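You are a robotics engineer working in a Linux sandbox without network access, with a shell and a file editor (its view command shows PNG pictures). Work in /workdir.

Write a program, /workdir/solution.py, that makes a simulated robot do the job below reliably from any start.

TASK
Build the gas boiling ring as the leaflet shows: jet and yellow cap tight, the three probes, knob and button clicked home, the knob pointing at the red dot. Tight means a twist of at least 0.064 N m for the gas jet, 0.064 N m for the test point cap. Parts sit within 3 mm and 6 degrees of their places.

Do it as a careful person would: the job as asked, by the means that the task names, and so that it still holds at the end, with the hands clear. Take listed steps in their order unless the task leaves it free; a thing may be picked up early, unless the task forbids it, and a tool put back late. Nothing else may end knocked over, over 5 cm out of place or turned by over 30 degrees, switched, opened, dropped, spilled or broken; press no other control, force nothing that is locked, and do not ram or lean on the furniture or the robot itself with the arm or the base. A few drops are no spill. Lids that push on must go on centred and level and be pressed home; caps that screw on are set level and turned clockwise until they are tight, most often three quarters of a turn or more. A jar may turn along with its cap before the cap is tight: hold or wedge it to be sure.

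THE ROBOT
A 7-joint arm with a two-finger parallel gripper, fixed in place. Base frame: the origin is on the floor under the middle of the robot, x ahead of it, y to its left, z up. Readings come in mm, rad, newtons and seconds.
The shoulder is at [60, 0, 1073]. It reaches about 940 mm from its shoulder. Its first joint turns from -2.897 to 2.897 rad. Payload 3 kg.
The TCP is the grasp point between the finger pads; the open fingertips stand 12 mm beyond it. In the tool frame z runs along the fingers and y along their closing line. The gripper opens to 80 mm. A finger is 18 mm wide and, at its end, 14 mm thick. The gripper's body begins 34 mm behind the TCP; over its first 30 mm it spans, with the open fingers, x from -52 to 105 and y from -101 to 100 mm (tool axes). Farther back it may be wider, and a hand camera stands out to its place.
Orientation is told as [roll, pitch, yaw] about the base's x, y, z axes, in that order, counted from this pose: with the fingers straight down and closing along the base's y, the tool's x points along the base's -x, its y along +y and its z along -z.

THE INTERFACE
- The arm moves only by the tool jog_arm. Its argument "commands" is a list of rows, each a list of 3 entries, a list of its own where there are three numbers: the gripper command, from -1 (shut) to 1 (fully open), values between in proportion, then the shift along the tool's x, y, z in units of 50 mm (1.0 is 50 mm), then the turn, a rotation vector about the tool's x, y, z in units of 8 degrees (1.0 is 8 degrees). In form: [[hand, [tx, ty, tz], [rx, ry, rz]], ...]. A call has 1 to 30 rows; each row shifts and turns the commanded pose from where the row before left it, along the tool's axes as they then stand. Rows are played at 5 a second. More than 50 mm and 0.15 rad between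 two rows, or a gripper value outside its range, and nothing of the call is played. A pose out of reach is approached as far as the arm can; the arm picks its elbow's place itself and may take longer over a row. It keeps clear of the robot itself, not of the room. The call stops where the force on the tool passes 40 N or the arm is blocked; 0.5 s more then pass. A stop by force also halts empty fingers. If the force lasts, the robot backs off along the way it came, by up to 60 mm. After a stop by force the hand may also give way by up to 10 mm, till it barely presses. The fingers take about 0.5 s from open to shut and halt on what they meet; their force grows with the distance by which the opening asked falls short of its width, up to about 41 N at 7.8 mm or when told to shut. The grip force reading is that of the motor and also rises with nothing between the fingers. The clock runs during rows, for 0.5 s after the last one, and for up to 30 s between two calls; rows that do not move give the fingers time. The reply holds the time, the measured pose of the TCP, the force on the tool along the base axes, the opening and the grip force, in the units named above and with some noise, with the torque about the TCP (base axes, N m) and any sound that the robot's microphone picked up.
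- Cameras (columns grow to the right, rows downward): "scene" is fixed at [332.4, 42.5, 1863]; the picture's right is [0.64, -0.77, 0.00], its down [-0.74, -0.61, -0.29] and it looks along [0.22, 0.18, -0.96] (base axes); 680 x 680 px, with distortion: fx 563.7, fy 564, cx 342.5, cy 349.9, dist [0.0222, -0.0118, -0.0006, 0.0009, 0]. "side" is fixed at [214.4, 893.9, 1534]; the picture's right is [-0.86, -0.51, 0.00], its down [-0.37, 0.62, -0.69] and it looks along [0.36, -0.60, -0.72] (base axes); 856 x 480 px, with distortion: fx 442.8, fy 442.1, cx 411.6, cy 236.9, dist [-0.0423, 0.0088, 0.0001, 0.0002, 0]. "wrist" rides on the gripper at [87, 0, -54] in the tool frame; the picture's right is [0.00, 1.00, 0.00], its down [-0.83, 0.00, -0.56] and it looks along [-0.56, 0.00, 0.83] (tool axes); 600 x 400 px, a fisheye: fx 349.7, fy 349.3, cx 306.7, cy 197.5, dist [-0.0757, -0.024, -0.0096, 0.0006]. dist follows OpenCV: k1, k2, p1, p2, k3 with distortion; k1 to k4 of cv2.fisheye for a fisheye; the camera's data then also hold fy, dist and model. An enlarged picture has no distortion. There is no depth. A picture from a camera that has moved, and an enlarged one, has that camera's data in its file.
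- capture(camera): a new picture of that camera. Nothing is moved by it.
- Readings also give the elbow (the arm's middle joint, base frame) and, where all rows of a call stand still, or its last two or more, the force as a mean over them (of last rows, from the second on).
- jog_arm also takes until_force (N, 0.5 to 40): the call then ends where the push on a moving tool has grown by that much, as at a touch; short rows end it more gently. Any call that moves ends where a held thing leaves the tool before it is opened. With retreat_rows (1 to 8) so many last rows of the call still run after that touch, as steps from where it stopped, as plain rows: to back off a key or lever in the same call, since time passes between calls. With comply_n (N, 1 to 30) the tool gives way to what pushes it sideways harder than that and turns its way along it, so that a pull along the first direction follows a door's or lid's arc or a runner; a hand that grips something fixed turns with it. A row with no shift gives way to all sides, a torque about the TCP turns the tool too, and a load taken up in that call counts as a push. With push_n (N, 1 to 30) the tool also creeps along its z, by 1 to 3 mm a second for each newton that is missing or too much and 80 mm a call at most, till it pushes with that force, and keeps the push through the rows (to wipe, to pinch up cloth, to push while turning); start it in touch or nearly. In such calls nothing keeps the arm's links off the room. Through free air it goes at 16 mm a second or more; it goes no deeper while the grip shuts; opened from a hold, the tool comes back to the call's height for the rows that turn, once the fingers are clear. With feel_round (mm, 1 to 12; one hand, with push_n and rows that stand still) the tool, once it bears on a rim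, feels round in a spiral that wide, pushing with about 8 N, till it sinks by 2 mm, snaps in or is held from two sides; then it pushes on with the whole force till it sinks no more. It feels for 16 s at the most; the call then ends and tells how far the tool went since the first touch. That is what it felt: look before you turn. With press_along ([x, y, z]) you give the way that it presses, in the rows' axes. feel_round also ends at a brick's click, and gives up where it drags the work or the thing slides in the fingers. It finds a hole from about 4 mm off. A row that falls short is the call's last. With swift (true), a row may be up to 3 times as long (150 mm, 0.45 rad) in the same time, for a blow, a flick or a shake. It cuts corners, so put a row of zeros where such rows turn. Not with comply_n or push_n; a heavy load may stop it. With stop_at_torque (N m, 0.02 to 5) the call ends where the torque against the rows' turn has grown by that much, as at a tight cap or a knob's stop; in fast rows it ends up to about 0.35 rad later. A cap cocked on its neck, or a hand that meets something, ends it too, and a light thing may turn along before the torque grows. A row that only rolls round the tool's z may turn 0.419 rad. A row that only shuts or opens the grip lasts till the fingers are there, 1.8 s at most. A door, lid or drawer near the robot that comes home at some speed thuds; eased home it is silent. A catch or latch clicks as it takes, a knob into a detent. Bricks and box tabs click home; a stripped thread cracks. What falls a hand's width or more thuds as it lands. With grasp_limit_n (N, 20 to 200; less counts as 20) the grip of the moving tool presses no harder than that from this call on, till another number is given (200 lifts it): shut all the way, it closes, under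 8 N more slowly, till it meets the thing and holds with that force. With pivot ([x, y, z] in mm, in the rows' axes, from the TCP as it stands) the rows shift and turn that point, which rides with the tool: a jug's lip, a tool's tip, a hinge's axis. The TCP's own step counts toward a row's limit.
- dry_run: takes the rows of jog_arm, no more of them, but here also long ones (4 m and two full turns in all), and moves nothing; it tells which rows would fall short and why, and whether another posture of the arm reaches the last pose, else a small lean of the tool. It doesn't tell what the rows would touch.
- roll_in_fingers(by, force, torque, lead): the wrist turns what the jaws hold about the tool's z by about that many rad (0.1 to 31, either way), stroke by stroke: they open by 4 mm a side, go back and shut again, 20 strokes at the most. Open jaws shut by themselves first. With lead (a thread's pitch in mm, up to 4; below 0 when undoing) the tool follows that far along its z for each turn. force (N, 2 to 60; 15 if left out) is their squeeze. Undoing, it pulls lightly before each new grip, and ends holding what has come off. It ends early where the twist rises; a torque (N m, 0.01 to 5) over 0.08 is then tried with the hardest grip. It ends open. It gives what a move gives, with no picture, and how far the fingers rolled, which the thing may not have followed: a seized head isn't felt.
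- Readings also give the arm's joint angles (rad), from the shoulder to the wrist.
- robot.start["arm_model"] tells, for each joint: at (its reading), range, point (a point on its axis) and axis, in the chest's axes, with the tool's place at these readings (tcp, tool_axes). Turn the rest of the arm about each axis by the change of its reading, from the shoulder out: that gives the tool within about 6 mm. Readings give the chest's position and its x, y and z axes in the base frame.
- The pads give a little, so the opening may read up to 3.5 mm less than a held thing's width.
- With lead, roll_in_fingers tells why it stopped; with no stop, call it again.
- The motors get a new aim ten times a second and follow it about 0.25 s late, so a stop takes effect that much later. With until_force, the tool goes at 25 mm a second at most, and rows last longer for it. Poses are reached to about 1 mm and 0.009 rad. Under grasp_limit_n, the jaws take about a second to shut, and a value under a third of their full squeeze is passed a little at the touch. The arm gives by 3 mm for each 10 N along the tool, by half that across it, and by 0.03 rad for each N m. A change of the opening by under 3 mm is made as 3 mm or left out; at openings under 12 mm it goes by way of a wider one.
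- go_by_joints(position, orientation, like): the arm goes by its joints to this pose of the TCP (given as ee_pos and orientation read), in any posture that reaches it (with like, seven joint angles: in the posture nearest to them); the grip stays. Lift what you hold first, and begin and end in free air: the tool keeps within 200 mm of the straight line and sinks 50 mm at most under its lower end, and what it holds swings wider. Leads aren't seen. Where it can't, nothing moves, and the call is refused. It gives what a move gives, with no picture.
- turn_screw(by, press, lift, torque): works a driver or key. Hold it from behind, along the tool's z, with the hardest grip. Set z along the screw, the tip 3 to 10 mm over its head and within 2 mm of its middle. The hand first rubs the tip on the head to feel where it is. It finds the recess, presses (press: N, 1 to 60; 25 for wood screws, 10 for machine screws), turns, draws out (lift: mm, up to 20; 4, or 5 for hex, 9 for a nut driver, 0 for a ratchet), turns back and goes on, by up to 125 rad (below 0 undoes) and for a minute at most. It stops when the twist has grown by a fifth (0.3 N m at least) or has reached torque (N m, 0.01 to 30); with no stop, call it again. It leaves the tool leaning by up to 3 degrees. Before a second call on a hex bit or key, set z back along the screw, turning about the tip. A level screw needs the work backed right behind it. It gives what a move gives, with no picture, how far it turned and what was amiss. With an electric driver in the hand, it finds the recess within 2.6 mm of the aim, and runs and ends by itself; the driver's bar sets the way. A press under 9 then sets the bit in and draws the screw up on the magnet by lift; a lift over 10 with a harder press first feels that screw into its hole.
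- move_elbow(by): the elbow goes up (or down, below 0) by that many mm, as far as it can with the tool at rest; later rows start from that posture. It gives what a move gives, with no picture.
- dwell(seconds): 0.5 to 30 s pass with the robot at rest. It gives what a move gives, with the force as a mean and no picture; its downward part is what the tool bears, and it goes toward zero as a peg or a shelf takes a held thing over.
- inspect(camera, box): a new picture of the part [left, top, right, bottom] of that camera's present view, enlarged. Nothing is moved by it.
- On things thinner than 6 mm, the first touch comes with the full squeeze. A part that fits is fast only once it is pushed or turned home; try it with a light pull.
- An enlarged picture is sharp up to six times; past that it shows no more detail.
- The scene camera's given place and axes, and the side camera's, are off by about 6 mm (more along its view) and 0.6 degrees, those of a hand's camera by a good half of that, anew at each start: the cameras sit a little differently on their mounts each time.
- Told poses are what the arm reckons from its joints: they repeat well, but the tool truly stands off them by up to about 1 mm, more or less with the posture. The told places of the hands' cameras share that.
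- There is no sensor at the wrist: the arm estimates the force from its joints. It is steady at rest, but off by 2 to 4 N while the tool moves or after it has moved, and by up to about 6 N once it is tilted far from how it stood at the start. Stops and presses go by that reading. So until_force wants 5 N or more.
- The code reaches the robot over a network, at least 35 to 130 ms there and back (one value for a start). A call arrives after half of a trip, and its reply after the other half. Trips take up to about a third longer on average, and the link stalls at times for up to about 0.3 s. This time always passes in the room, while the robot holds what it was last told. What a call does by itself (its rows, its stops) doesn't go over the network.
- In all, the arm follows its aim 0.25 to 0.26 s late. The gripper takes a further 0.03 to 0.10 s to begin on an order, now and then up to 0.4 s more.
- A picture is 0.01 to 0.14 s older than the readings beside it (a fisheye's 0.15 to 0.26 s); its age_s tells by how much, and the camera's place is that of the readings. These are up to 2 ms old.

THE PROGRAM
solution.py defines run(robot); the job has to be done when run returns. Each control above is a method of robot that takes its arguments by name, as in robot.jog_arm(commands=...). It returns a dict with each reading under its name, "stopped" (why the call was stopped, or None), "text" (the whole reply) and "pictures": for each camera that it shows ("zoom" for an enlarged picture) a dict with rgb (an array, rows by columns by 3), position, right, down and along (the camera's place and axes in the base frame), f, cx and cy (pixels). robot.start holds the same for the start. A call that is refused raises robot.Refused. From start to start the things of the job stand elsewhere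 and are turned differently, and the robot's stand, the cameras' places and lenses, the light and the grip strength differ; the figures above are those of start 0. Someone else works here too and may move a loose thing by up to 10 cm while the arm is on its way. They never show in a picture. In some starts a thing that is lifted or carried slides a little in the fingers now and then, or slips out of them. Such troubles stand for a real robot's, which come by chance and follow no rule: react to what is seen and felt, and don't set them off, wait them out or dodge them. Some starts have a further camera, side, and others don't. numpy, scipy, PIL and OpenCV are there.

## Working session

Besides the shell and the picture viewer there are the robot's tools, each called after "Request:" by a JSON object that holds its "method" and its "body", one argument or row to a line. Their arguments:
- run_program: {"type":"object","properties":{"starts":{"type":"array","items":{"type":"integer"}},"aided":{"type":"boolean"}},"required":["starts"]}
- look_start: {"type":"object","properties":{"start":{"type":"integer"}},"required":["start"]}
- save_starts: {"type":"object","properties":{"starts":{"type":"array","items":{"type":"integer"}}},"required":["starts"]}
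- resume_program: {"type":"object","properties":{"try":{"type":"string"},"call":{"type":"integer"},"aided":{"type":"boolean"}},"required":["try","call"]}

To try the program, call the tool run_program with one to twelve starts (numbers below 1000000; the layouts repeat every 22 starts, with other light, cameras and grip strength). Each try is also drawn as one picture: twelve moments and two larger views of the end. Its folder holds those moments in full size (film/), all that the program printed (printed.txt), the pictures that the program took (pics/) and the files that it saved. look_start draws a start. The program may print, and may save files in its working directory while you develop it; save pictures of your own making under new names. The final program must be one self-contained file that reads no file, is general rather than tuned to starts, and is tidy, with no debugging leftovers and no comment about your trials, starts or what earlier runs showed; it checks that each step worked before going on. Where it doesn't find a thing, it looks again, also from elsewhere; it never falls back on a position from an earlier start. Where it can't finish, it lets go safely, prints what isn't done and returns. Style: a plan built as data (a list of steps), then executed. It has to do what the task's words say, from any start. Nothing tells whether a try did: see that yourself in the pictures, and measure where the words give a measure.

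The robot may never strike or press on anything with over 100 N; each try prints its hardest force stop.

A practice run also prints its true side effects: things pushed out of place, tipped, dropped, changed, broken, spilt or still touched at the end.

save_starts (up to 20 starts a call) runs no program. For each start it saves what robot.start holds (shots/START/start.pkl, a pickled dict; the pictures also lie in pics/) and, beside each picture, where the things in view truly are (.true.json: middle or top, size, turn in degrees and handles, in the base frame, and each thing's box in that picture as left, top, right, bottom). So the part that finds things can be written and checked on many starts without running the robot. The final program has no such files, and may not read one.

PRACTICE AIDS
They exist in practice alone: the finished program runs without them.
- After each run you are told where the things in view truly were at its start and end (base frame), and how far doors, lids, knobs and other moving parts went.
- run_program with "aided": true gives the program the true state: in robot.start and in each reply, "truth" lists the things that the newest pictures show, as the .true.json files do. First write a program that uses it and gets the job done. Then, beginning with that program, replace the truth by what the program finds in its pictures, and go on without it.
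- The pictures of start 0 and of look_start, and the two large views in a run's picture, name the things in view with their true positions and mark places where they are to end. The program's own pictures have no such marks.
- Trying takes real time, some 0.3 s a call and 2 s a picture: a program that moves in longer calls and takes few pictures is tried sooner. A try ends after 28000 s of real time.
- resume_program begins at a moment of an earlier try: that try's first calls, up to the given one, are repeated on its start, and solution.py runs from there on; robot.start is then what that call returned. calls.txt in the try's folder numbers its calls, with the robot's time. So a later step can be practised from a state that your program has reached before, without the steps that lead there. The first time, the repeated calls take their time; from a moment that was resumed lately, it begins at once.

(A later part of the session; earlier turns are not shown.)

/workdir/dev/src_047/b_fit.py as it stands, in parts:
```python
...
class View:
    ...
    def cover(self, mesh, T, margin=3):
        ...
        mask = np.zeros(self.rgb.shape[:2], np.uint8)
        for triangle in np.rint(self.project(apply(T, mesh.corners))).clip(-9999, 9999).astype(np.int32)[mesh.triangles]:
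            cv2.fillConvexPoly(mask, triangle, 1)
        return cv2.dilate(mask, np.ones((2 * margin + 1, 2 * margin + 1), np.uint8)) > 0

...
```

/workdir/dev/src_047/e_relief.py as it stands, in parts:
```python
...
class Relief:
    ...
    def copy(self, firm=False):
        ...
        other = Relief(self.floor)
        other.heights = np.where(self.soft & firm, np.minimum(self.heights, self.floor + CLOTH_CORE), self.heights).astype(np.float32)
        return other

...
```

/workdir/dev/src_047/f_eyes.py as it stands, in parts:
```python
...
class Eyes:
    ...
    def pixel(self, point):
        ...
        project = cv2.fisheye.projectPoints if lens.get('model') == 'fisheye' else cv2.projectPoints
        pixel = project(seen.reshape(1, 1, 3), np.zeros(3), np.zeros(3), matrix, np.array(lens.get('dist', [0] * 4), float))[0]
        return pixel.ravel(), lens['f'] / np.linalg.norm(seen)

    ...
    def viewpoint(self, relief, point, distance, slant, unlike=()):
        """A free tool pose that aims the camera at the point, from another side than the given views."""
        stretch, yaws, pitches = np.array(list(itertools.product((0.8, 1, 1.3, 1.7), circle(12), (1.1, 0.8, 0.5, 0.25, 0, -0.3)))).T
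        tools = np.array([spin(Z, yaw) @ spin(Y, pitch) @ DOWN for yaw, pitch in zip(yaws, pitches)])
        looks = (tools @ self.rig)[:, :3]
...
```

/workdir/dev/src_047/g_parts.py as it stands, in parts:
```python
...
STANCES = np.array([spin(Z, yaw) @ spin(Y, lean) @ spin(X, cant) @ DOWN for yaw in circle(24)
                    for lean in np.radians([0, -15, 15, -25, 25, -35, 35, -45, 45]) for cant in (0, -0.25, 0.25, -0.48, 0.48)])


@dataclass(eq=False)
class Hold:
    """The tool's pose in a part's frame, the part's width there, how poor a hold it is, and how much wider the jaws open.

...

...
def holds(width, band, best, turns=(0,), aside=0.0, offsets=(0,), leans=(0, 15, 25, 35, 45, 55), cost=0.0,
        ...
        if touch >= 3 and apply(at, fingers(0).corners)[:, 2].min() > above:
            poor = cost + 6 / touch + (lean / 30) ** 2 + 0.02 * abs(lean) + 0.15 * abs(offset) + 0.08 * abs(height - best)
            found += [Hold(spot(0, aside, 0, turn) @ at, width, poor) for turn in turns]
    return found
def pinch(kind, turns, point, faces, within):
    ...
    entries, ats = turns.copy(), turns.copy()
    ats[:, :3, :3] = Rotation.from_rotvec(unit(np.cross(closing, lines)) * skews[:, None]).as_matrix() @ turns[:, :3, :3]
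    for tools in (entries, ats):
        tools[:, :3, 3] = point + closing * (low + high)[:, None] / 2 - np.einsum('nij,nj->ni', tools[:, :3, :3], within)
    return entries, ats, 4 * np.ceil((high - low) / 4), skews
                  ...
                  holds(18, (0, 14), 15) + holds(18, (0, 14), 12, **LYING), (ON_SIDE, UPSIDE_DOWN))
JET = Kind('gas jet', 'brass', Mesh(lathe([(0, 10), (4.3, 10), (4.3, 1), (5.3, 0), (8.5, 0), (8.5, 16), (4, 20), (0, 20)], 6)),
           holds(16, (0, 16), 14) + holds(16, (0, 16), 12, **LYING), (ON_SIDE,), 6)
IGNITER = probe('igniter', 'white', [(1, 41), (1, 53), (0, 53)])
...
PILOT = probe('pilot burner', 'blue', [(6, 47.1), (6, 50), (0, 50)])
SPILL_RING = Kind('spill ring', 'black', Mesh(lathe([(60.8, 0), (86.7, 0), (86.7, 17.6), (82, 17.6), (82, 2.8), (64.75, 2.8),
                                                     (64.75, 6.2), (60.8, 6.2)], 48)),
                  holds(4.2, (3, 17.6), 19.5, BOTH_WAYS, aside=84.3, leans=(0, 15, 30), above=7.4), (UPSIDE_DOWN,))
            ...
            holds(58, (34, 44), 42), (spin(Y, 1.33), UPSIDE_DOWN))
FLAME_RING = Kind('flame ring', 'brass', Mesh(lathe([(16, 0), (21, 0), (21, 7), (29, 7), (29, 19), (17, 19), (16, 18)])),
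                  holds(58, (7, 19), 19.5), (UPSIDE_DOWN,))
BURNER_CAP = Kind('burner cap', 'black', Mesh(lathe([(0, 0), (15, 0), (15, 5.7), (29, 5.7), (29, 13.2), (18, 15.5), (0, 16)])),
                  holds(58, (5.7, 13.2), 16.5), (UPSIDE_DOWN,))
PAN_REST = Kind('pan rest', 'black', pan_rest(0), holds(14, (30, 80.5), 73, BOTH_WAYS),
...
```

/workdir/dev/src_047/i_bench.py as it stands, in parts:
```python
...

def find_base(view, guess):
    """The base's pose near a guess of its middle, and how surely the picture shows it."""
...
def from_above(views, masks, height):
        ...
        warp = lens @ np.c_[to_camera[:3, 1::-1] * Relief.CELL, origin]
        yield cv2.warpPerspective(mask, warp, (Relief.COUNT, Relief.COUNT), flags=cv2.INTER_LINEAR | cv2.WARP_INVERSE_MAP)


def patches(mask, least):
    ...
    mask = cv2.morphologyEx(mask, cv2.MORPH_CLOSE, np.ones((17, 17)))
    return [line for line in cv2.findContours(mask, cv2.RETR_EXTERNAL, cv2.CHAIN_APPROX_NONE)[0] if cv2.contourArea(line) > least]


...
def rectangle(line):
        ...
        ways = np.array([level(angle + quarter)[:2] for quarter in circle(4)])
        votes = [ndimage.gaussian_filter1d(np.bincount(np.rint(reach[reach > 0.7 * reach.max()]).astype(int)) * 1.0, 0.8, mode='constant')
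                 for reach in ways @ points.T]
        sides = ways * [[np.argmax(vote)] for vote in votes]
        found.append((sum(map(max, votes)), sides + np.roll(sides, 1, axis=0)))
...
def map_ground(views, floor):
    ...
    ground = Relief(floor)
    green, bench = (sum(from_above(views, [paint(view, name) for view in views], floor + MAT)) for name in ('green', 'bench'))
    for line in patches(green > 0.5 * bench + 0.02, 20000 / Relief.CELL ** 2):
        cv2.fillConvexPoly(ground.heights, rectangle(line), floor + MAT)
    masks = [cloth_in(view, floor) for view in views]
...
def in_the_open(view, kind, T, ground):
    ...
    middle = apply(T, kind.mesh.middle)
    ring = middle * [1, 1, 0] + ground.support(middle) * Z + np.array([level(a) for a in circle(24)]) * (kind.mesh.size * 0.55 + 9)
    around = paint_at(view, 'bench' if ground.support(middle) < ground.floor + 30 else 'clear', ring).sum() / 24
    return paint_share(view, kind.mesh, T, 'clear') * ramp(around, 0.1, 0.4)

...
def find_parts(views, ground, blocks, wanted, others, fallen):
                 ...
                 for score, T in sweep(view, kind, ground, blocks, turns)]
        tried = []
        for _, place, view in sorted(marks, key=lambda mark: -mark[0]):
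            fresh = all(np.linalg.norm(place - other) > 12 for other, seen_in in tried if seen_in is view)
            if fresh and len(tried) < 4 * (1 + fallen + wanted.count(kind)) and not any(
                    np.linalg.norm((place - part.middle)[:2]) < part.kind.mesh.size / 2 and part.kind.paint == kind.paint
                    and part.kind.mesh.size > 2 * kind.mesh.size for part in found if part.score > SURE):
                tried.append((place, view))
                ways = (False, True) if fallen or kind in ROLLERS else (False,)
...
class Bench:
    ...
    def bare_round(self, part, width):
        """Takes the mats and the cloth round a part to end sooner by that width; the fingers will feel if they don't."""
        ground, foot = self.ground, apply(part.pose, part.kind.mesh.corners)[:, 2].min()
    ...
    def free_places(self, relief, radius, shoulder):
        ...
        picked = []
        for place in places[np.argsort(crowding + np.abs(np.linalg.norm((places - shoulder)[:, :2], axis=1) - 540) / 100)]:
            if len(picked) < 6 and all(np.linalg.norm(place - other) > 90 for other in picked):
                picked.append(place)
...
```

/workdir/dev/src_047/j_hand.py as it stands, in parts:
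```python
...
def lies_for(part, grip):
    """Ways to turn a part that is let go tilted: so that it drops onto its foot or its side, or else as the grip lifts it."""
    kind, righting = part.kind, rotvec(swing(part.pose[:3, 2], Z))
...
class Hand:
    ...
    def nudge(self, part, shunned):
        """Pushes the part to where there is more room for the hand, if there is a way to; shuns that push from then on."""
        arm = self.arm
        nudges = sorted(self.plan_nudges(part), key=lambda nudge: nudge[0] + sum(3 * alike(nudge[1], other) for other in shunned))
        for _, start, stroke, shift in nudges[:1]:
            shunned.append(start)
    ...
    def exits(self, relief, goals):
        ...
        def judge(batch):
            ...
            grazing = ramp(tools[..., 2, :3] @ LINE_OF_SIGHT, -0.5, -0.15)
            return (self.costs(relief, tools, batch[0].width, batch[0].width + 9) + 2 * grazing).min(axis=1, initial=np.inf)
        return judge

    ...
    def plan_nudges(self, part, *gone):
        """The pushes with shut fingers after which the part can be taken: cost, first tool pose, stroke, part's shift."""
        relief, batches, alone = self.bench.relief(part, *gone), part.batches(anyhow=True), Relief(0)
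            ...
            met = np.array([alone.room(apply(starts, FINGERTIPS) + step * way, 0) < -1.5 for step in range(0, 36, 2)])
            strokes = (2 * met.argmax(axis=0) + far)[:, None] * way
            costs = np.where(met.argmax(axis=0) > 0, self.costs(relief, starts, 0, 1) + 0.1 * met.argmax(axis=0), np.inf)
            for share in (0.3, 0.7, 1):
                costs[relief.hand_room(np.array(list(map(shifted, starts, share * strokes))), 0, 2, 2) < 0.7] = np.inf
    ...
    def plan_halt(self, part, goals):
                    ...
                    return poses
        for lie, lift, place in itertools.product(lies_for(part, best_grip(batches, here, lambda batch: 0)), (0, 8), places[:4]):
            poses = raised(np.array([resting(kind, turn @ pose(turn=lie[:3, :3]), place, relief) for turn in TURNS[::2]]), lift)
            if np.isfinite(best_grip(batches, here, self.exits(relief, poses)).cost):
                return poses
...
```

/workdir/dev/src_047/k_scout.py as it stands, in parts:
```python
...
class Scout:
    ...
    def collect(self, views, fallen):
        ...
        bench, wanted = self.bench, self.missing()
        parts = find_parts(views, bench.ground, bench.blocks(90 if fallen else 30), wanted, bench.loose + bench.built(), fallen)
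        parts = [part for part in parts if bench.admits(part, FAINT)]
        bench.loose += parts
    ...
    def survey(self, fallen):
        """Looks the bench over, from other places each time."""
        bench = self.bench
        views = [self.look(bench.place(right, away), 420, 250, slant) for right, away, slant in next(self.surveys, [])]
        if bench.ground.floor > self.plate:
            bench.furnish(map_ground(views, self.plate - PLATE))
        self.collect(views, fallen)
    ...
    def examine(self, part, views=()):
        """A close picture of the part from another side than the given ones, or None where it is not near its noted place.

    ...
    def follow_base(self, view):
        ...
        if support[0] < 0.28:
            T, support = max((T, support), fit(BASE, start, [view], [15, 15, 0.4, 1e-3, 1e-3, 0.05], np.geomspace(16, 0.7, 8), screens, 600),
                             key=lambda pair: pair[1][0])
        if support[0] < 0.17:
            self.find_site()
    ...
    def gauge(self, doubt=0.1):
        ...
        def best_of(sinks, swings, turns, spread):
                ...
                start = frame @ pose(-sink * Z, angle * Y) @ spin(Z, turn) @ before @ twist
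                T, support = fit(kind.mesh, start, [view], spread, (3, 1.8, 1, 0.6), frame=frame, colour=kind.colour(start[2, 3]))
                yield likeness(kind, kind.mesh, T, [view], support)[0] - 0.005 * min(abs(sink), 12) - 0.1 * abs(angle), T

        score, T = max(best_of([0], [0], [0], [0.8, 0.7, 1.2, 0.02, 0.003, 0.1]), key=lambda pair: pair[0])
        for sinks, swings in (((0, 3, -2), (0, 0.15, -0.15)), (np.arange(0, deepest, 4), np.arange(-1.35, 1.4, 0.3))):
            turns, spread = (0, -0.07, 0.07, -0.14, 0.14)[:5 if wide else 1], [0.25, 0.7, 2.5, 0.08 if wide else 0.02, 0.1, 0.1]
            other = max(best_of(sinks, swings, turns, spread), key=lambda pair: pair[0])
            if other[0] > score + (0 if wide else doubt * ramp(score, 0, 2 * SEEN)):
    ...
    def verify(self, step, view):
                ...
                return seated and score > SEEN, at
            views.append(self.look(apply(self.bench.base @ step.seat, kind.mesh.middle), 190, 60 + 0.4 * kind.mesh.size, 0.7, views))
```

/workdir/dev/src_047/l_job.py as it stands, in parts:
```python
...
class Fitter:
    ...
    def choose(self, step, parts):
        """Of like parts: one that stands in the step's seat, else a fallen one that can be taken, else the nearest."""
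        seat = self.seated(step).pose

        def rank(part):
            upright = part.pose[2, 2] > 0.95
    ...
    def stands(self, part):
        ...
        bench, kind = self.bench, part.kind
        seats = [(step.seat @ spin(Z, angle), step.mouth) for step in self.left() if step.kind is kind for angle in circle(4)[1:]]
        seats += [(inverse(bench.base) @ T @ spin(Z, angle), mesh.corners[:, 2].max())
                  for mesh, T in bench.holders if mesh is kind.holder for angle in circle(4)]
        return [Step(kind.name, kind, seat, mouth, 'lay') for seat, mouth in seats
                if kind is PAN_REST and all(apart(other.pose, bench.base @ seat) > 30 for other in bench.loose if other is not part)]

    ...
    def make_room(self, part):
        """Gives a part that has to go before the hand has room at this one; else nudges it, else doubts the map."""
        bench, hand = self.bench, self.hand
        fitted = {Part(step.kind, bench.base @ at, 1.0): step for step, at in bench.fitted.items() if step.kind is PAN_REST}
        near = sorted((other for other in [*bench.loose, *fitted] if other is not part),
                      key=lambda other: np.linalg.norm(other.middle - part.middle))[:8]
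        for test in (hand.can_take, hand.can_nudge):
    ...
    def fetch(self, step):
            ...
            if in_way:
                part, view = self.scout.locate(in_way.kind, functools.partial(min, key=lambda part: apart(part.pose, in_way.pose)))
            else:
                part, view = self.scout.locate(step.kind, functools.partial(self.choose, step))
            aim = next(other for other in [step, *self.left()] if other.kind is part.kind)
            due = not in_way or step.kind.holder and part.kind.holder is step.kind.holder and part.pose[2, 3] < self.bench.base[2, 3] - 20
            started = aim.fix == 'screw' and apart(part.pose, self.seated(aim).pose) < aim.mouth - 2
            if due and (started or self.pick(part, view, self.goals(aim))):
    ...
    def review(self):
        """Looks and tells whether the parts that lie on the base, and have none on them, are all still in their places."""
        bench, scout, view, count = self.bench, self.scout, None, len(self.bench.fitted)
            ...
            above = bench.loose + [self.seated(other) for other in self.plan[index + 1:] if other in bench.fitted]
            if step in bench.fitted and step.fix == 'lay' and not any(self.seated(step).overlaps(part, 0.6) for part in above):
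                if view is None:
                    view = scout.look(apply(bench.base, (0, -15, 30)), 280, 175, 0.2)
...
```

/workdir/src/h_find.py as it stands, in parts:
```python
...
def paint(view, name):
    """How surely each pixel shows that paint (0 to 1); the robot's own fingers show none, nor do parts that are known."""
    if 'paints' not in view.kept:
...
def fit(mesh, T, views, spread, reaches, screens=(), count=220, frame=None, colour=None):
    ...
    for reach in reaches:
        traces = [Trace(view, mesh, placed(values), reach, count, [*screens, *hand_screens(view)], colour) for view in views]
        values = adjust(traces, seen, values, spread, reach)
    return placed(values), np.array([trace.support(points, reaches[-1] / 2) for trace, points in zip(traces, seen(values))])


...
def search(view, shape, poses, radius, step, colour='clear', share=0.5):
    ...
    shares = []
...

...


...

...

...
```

```bash
cd /workdir; rm -rf dev/src_pre; cp -r src dev/src_pre; cat dev/ed.py; python - <<'E'
import sys; sys.path.insert(0,'dev')
from ed import *
edit('src/b_fit.py',
("""        for triangle in np.rint(self.project(apply(T, mesh.corners))).clip(-9999, 9999).astype(np.int32)[mesh.triangles]:
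""","""        corners = np.rint(self.project(apply(T, mesh.corners))).clip(-9999, 9999).astype(np.int32)
        for triangle in corners[mesh.triangles]:
"""))
edit('src/e_relief.py',
("""        other.heights = np.where(self.soft & firm, np.minimum(self.heights, self.floor + CLOTH_CORE), self.heights).astype(np.float32)
""","""        other.heights[:] = np.where(self.soft & firm, np.minimum(self.heights, self.floor + CLOTH_CORE), self.heights)
"""))
edit('src/f_eyes.py',
("""        pixel = project(seen.reshape(1, 1, 3), np.zeros(3), np.zeros(3), matrix, np.array(lens.get('dist', [0] * 4), float))[0]
""","""        distortion = np.array(lens.get('dist', [0] * 4), float)
        pixel = project(seen.reshape(1, 1, 3), np.zeros(3), np.zeros(3), matrix, distortion)[0]
"""),
("""        stretch, yaws, pitches = np.array(list(itertools.product((0.8, 1, 1.3, 1.7), circle(12), (1.1, 0.8, 0.5, 0.25, 0, -0.3)))).T
""","""        choices = itertools.product((0.8, 1, 1.3, 1.7), circle(12), (1.1, 0.8, 0.5, 0.25, 0, -0.3))
        stretch, yaws, pitches = np.array(list(choices)).T
"""))
edit('src/g_parts.py',
("""                    for lean in np.radians([0, -15, 15, -25, 25, -35, 35, -45, 45]) for cant in (0, -0.25, 0.25, -0.48, 0.48)])
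""","""                    for lean in np.radians([0, -15, 15, -25, 25, -35, 35, -45, 45])
                    for cant in (0, -0.25, 0.25, -0.48, 0.48)])
"""),
("The tool's pose in a part's frame, the part's width there, how poor a hold it is, and how much wider the jaws open.",
 "The tool's pose in a part's frame, the part's width there, how poor a hold it is, and the jaws' spare room."),
("""            poor = cost + 6 / touch + (lean / 30) ** 2 + 0.02 * abs(lean) + 0.15 * abs(offset) + 0.08 * abs(height - best)
""","""            poor = (cost + 6 / touch + (lean / 30) ** 2 + 0.02 * abs(lean)
                    + 0.15 * abs(offset) + 0.08 * abs(height - best))
"""),
("""    ats[:, :3, :3] = Rotation.from_rotvec(unit(np.cross(closing, lines)) * skews[:, None]).as_matrix() @ turns[:, :3, :3]
""","""    squaring = Rotation.from_rotvec(unit(np.cross(closing, lines)) * skews[:, None])
    ats[:, :3, :3] = squaring.as_matrix() @ turns[:, :3, :3]
    middles = point + closing * (low + high)[:, None] / 2
"""),
("tools[:, :3, 3] = point + closing * (low + high)[:, None] / 2 - np.einsum","tools[:, :3, 3] = middles - np.einsum"),
("""JET = Kind('gas jet', 'brass', Mesh(lathe([(0, 10),""","""JET = Kind('gas jet', 'brass',
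           Mesh(lathe([(0, 10),"""),
("""SPILL_RING = Kind('spill ring', 'black', Mesh(lathe([(60.8, 0), (86.7, 0), (86.7, 17.6), (82, 17.6), (82, 2.8), (64.75, 2.8),
                                                     (64.75, 6.2), (60.8, 6.2)], 48)),""",
"""SPILL_RING = Kind('spill ring', 'black', Mesh(lathe([(60.8, 0), (86.7, 0), (86.7, 17.6), (82, 17.6), (82, 2.8),
                                                     (64.75, 2.8), (64.75, 6.2), (60.8, 6.2)], 48)),"""),
("FLAME_RING = Kind('flame ring', 'brass', Mesh(","FLAME_RING = Kind('flame ring', 'brass',\n                  Mesh("),
("BURNER_CAP = Kind('burner cap', 'black', Mesh(","BURNER_CAP = Kind('burner cap', 'black',\n                  Mesh("))
edit('src/h_find.py',
("How surely each pixel shows that paint (0 to 1); the robot's own fingers show none, nor do parts that are known.",
 "How surely each pixel shows that paint (0 to 1); the robot's own fingers show none, nor do known parts."),
("""        traces = [Trace(view, mesh, placed(values), reach, count, [*screens, *hand_screens(view)], colour) for view in views]
""","""        traces = [Trace(view, mesh, placed(values), reach, count, [*screens, *hand_screens(view)], colour)
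                  for view in views]
"""),
("""    return placed(values), np.array([trace.support(points, reaches[-1] / 2) for trace, points in zip(traces, seen(values))])
""","""    supports = [trace.support(points, reaches[-1] / 2) for trace, points in zip(traces, seen(values))]
    return placed(values), np.array(supports)
"""),
("Slides the shape in each pose over the level; gives (score, pose) at the best place of each, the highest first.",
 "Slides the shape in each pose over the level; gives (score, pose) at the best place of each, best first."),
("""            scores *= painted * (1 - swept(paint(view, colour), apply(to_camera, halo(view, mesh, T))).mean(axis=1)) ** 2
""","""            spills = swept(paint(view, colour), apply(to_camera, halo(view, mesh, T))).mean(axis=1)
            scores *= painted * (1 - spills) ** 2
"""),
("""    if 0.2 < abs(turn[2, 2]) < 0.99 and height < ground.floor + 2 * MAT and not ground.is_flat(place, kind.mesh.size / 2 + 6):
""","""    tilted = 0.2 < abs(turn[2, 2]) < 0.99
    if tilted and height < ground.floor + 2 * MAT and not ground.is_flat(place, kind.mesh.size / 2 + 6):
"""),
("""            prone = [turn for turn in turns if turn[2, 2] < 0.9 and kind.holder and ground.under(place, 30) < ground.floor + 1]
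""","""            no_holder = kind.holder and ground.under(place, 30) < ground.floor + 1
            prone = [turn for turn in turns if no_holder and turn[2, 2] < 0.9]
"""),
("""    sides = [tuple(np.clip(np.rint(trace.pixels + way * (1 + 1.3 * trace.scale) * trace.normals), 0, view.size - 1).astype(int).T[::-1])
             for way in (1, -1)]
""","""    across = (1 + 1.3 * trace.scale) * trace.normals
    sides = [tuple(np.clip(np.rint(pixels), 0, view.size - 1).astype(int).T[::-1])
             for pixels in (trace.pixels + across, trace.pixels - across)]
"""),
("""        shares += list((edge * contrast * paint(view, 'black')[within])[trace.rim & covered[within] & ~covered[without]])
""","""        outer = trace.rim & covered[within] & ~covered[without]
        shares += list((edge * contrast * paint(view, 'black')[within])[outer])
"""),
("""    return max((T, T @ spin(Z, np.pi)), key=lambda T: sum(""","""    return max((T, T @ spin(Z, np.pi)),
               key=lambda T: sum("""),
("""        T, supports = fit(mesh, T, views, spread, np.geomspace(reach, fine * len(views[-2:]), stages), screens, 160, colour=colour)
""","""        reaches = np.geomspace(reach, fine * len(views[-2:]), stages)
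        T, supports = fit(mesh, T, views, spread, reaches, screens, 160, colour=colour)
"""),
("""            frame = pose(apply(T, mesh.middle), view.camera[:3, :3])
            T, supports[-1:] = fit(mesh, T, [view], [1, 1, 0.1, 0.01, 0.01, 0.01], (1.5, fine), screens, 160, frame, colour)
""","""            frame, spread = pose(apply(T, mesh.middle), view.camera[:3, :3]), [1, 1, 0.1, 0.01, 0.01, 0.01]
            T, supports[-1:] = fit(mesh, T, [view], spread, (1.5, fine), screens, 160, frame, colour)
"""),
("""    def better(best, others, margin):
        other = max(others, key=lambda entry: entry[0], default=best)
        return other if other[0] > best[0] + margin else best

    best = max([*(fitted(T, 0.1, 3) for T in known), *searched(place, radius, 0.015 if flat else 0.12, 2 + 2 * keen, 2)],
               key=lambda entry: entry[0])
""","""    def ranked(entries):
        return sorted(entries, key=lambda entry: -entry[0])

    def better(best, others, margin):
        other = ranked([*others, best])[0]
        return other if other[0] > best[0] + margin else best

    best = ranked([*(fitted(T, 0.1, 3) for T in known),
                   *searched(place, radius, 0.015 if flat else 0.12, 2 + 2 * keen, 2)])[0]
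"""),
("others = sorted(searched(place, radius, PROPPED, 20 if kind.order == 1 else 8, wide), key=lambda entry: -entry[0])",
 "others = ranked(searched(place, radius, PROPPED, 20 if kind.order == 1 else 8, wide))"),
("""            others = sorted((fitted(lifted(T, rise), PROPPED, wide) for _, T, _ in others[:3] for rise in MAT * np.arange(1, 5)),
                            key=lambda entry: -entry[0])
""","""            others = ranked(fitted(lifted(T, MAT * layers), PROPPED, wide)
                            for _, T, _ in others[:3] for layers in (1, 2, 3, 4))
"""))
edit('src/i_bench.py',
("""        yield cv2.warpPerspective(mask, warp, (Relief.COUNT, Relief.COUNT), flags=cv2.INTER_LINEAR | cv2.WARP_INVERSE_MAP)
""","""        yield cv2.warpPerspective(mask, warp, (Relief.COUNT,) * 2, flags=cv2.INTER_LINEAR | cv2.WARP_INVERSE_MAP)
"""),
("""    return [line for line in cv2.findContours(mask, cv2.RETR_EXTERNAL, cv2.CHAIN_APPROX_NONE)[0] if cv2.contourArea(line) > least]
""","""    lines = cv2.findContours(mask, cv2.RETR_EXTERNAL, cv2.CHAIN_APPROX_NONE)[0]
    return [line for line in lines if cv2.contourArea(line) > least]
"""),
("""        votes = [ndimage.gaussian_filter1d(np.bincount(np.rint(reach[reach > 0.7 * reach.max()]).astype(int)) * 1.0, 0.8, mode='constant')
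                 for reach in ways @ points.T]
""","""        counts = [np.bincount(np.rint(reach[reach > 0.7 * reach.max()]).astype(int)) for reach in ways @ points.T]
        votes = [ndimage.gaussian_filter1d(count.astype(float), 0.8, mode='constant') for count in counts]
"""),
("""    green, bench = (sum(from_above(views, [paint(view, name) for view in views], floor + MAT)) for name in ('green', 'bench'))
""","""    green, bench = (sum(from_above(views, [paint(view, name) for view in views], floor + MAT))
                    for name in ('green', 'bench'))
"""),
("""    ring = middle * [1, 1, 0] + ground.support(middle) * Z + np.array([level(a) for a in circle(24)]) * (kind.mesh.size * 0.55 + 9)
    around = paint_at(view, 'bench' if ground.support(middle) < ground.floor + 30 else 'clear', ring).sum() / 24
""","""    height = ground.support(middle)
    ring = np.r_[middle[:2], height] + np.array([level(a) for a in circle(24)]) * (kind.mesh.size * 0.55 + 9)
    around = paint_at(view, 'bench' if height < ground.floor + 30 else 'clear', ring).sum() / 24
"""),
("""            if fresh and len(tried) < 4 * (1 + fallen + wanted.count(kind)) and not any(
                    np.linalg.norm((place - part.middle)[:2]) < part.kind.mesh.size / 2 and part.kind.paint == kind.paint
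                    and part.kind.mesh.size > 2 * kind.mesh.size for part in found if part.score > SURE):
""","""            taken = any(np.linalg.norm((place - part.middle)[:2]) < part.kind.mesh.size / 2 for part in larger)
            if fresh and not taken and len(tried) < 4 * (1 + fallen + wanted.count(kind)):
"""),
("""        tried = []
        for _, place, view in sorted(marks""","""        larger = [part for part in found if part.score > SURE
                  and part.kind.paint == kind.paint and part.kind.mesh.size > 2 * kind.mesh.size]
        tried = []
        for _, place, view in sorted(marks"""),
("Takes the mats and the cloth round a part to end sooner by that width; the fingers will feel if they don't.",
 "Takes the mats and the cloth round a part to end sooner by that width; the fingers feel if they don't."),
("""        for place in places[np.argsort(crowding + np.abs(np.linalg.norm((places - shoulder)[:, :2], axis=1) - 540) / 100)]:
""","""        awkward = np.abs(np.linalg.norm((places - shoulder)[:, :2], axis=1) - 540) / 100
        for place in places[np.argsort(crowding + awkward)]:
"""))
edit('src/j_hand.py',
("Ways to turn a part that is let go tilted: so that it drops onto its foot or its side, or else as the grip lifts it.",
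 "Ways to let a part go tilted: so that it settles on its foot or its side, or else as the grip lifts it."),
("Pushes the part to where there is more room for the hand, if there is a way to; shuns that push from then on.",
 "Pushes the part to where the hand has more room, if there is a way to; shuns that push from then on."),
("""        nudges = sorted(self.plan_nudges(part), key=lambda nudge: nudge[0] + sum(""","""        nudges = sorted(self.plan_nudges(part),
                        key=lambda nudge: nudge[0] + sum("""),
("""            return (self.costs(relief, tools, batch[0].width, batch[0].width + 9) + 2 * grazing).min(axis=1, initial=np.inf)
""","""            costs = self.costs(relief, tools, batch[0].width, batch[0].width + 9) + 2 * grazing
            return costs.min(axis=1, initial=np.inf)
"""),
("The pushes with shut fingers after which the part can be taken: cost, first tool pose, stroke, part's shift.",
 "The pushes with shut fingers after which the part can be taken: cost, tool pose, stroke, part's shift."),
("""            strokes = (2 * met.argmax(axis=0) + far)[:, None] * way
            costs = np.where(met.argmax(axis=0) > 0, self.costs(relief, starts, 0, 1) + 0.1 * met.argmax(axis=0), np.inf)
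""","""            run_up = 2 * met.argmax(axis=0)
            strokes = (run_up + far)[:, None] * way
            costs = np.where(run_up > 0, self.costs(relief, starts, 0, 1) + 0.05 * run_up, np.inf)
"""),
("""        for lie, lift, place in itertools.product(lies_for(part, best_grip(batches, here, lambda batch: 0)), (0, 8), places[:4]):
            poses = raised(np.array([resting(kind, turn @ pose(turn=lie[:3, :3]), place, relief) for turn in TURNS[::2]]), lift)
""","""        lies = lies_for(part, best_grip(batches, here, lambda batch: 0))
        for lie, lift, place in itertools.product(lies, (0, 8), places[:4]):
            poses = raised([resting(kind, turn @ pose(turn=lie[:3, :3]), place, relief) for turn in TURNS[::2]], lift)
"""))
edit('src/k_scout.py',
("""        parts = find_parts(views, bench.ground, bench.blocks(90 if fallen else 30), wanted, bench.loose + bench.built(), fallen)
""","""        blocks = bench.blocks(90 if fallen else 30)
        parts = find_parts(views, bench.ground, blocks, wanted, bench.loose + bench.built(), fallen)
"""),
("A close picture of the part from another side than the given ones, or None where it is not near its noted place.",
 "A close picture of the part from another side than the given ones, or None if it is not where noted."),
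("""        bench = self.bench
        start = raised(bench.base, self.plate - bench.base[2, 3])
        screens = bench.screens(bench.base[:3, 3]) + ([(self.hand.held.kind.mesh, self.hand.carried)] if self.hand.held else [])
""","""        bench, hand = self.bench, self.hand
        start = raised(bench.base, self.plate - bench.base[2, 3])
        screens = bench.screens(bench.base[:3, 3]) + ([(hand.held.kind.mesh, hand.carried)] if hand.held else [])
"""),
("""            T, support = max((T, support), fit(BASE, start, [view], [15, 15, 0.4, 1e-3, 1e-3, 0.05], np.geomspace(16, 0.7, 8), screens, 600),
                             key=lambda pair: pair[1][0])
""","""            wider = fit(BASE, start, [view], [15, 15, 0.4, 1e-3, 1e-3, 0.05], np.geomspace(16, 0.7, 8), screens, 600)
            T, support = max((T, support), wider, key=lambda pair: pair[1][0])
"""),
("""                T, support = fit(kind.mesh, start, [view], spread, (3, 1.8, 1, 0.6), frame=frame, colour=kind.colour(start[2, 3]))
                yield likeness(kind, kind.mesh, T, [view], support)[0] - 0.005 * min(abs(sink), 12) - 0.1 * abs(angle), T
""","""                colour, odds = kind.colour(start[2, 3]), -0.005 * min(abs(sink), 12) - 0.1 * abs(angle)
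                T, support = fit(kind.mesh, start, [view], spread, (3, 1.8, 1, 0.6), frame=frame, colour=colour)
                yield likeness(kind, kind.mesh, T, [view], support)[0] + odds, T
"""),
("""            turns, spread = (0, -0.07, 0.07, -0.14, 0.14)[:5 if wide else 1], [0.25, 0.7, 2.5, 0.08 if wide else 0.02, 0.1, 0.1]
""","""            turns = (0, -0.07, 0.07, -0.14, 0.14) if wide else (0,)
            spread = [0.25, 0.7, 2.5, 0.08 if wide else 0.02, 0.1, 0.1]
"""),
("""            views.append(self.look(apply(self.bench.base @ step.seat, kind.mesh.middle), 190, 60 + 0.4 * kind.mesh.size, 0.7, views))
""","""            middle = apply(self.bench.base @ step.seat, kind.mesh.middle)
            views.append(self.look(middle, 190, 60 + 0.4 * kind.mesh.size, 0.7, views))
"""))
edit('src/l_job.py',
("""        seats = [(step.seat @ spin(Z, angle), step.mouth) for step in self.left() if step.kind is kind for angle in circle(4)[1:]]
""","""        if kind is not PAN_REST:
            return []
        seats = [(step.seat @ spin(Z, angle), step.mouth)
                 for step in self.left() if step.kind is kind for angle in circle(4)[1:]]
"""),
("if kind is PAN_REST and all(apart(other.pose","if all(apart(other.pose"),
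("""        fitted = {Part(step.kind, bench.base @ at, 1.0): step for step, at in bench.fitted.items() if step.kind is PAN_REST}
""","""        fitted = {other: step for other, step in zip(bench.built(), bench.fitted) if step.kind is PAN_REST}
"""),
("""                part, view = self.scout.locate(in_way.kind, functools.partial(min, key=lambda part: apart(part.pose, in_way.pose)))
""","""                part, view = self.scout.locate(in_way.kind, functools.partial(nearest, in_way.pose))
"""),
("""            due = not in_way or step.kind.holder and part.kind.holder is step.kind.holder and part.pose[2, 3] < self.bench.base[2, 3] - 20
""","""            free_order = step.kind.holder and part.kind.holder is step.kind.holder
            due = not in_way or free_order and part.pose[2, 3] < self.bench.base[2, 3] - 20
"""),
("""        seat = self.seated(step).pose
        return min((part for part in self.bench.loose if part.kind is step.kind), key=lambda part: apart(part.pose, seat))
""","""        return nearest(self.seated(step).pose, [part for part in self.bench.loose if part.kind is step.kind])
"""),
("Looks and tells whether the parts that lie on the base, and have none on them, are all still in their places.",
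 "Looks and tells whether the parts that lie on the base, with none on them, are all still in place."),
("""            if step in bench.fitted and step.fix == 'lay' and not any(self.seated(step).overlaps(part, 0.6) for part in above):
""","""            laid = step in bench.fitted and step.fix == 'lay'
            if laid and not any(self.seated(step).overlaps(part, 0.6) for part in above):
"""))
edit('src/i_bench.py',
("""def find_base(view, guess):""","""def nearest(T, parts):
    return min(parts, key=lambda part: apart(part.pose, T))


def find_base(view, guess):"""))
E
python dev/build.py; awk 'length>120 {print FILENAME":"FNR": "$0}' src/*.py; grep -n "nearest" solution.py; python -c "
import importlib.util,time
t=time.time(); s=importlib.util.spec_from_file_location('s','solution.py'); m=importlib.util.module_from_spec(s); import sys; sys.modules['s']=m; s.loader.exec_module(m); print('import',time.time()-t)"
```

```text
def edit(path, *pairs):
    s=open('/workdir/'+path).read()
    for old,new in pairs:
        assert s.count(old)==1,(path,old,s.count(old))
        s=s.replace(old,new)
    open('/workdir/'+path,'w').write(s)
def between(path, start, end, new):
    s=open('/workdir/'+path).read()
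    a=s.index(start); b=s.index(end,a+1) if end else len(s)
    open('/workdir/'+path,'w').write(s[:a]+new+s[b:])
2386 lines
1211:def nearest(T, parts):
2113:        """Of like parts: one that stands in the step's seat, else a fallen one that can be taken, else the nearest."""
2185:                part, view = self.scout.locate(in_way.kind, functools.partial(nearest, in_way.pose))
2247:        """The loose part that is nearest to the step's seat, of those that suit it."""
2248:        return nearest(self.seated(step).pose, [part for part in self.bench.loose if part.kind is step.kind])
import 1.4948170185089111
```

```bash
cd /workdir && ls && wc -l src/*.py solution.py && python -c "import solution; print('ok')" && ls runs | tail -5
```

```text
dev
pics
runs
shots
solution.py
src
start0
v
   222 src/a_geom.py
   164 src/b_fit.py
    51 src/c_shapes.py
   135 src/d_arm.py
    81 src/e_relief.py
    50 src/f_eyes.py
   214 src/g_parts.py
   255 src/h_find.py
   288 src/i_bench.py
   295 src/j_hand.py
   216 src/k_scout.py
   414 src/l_job.py
  2385 solution.py
  4770 total
ok
047_start61
047_start62
047_start63
047_start64
047_start65
```

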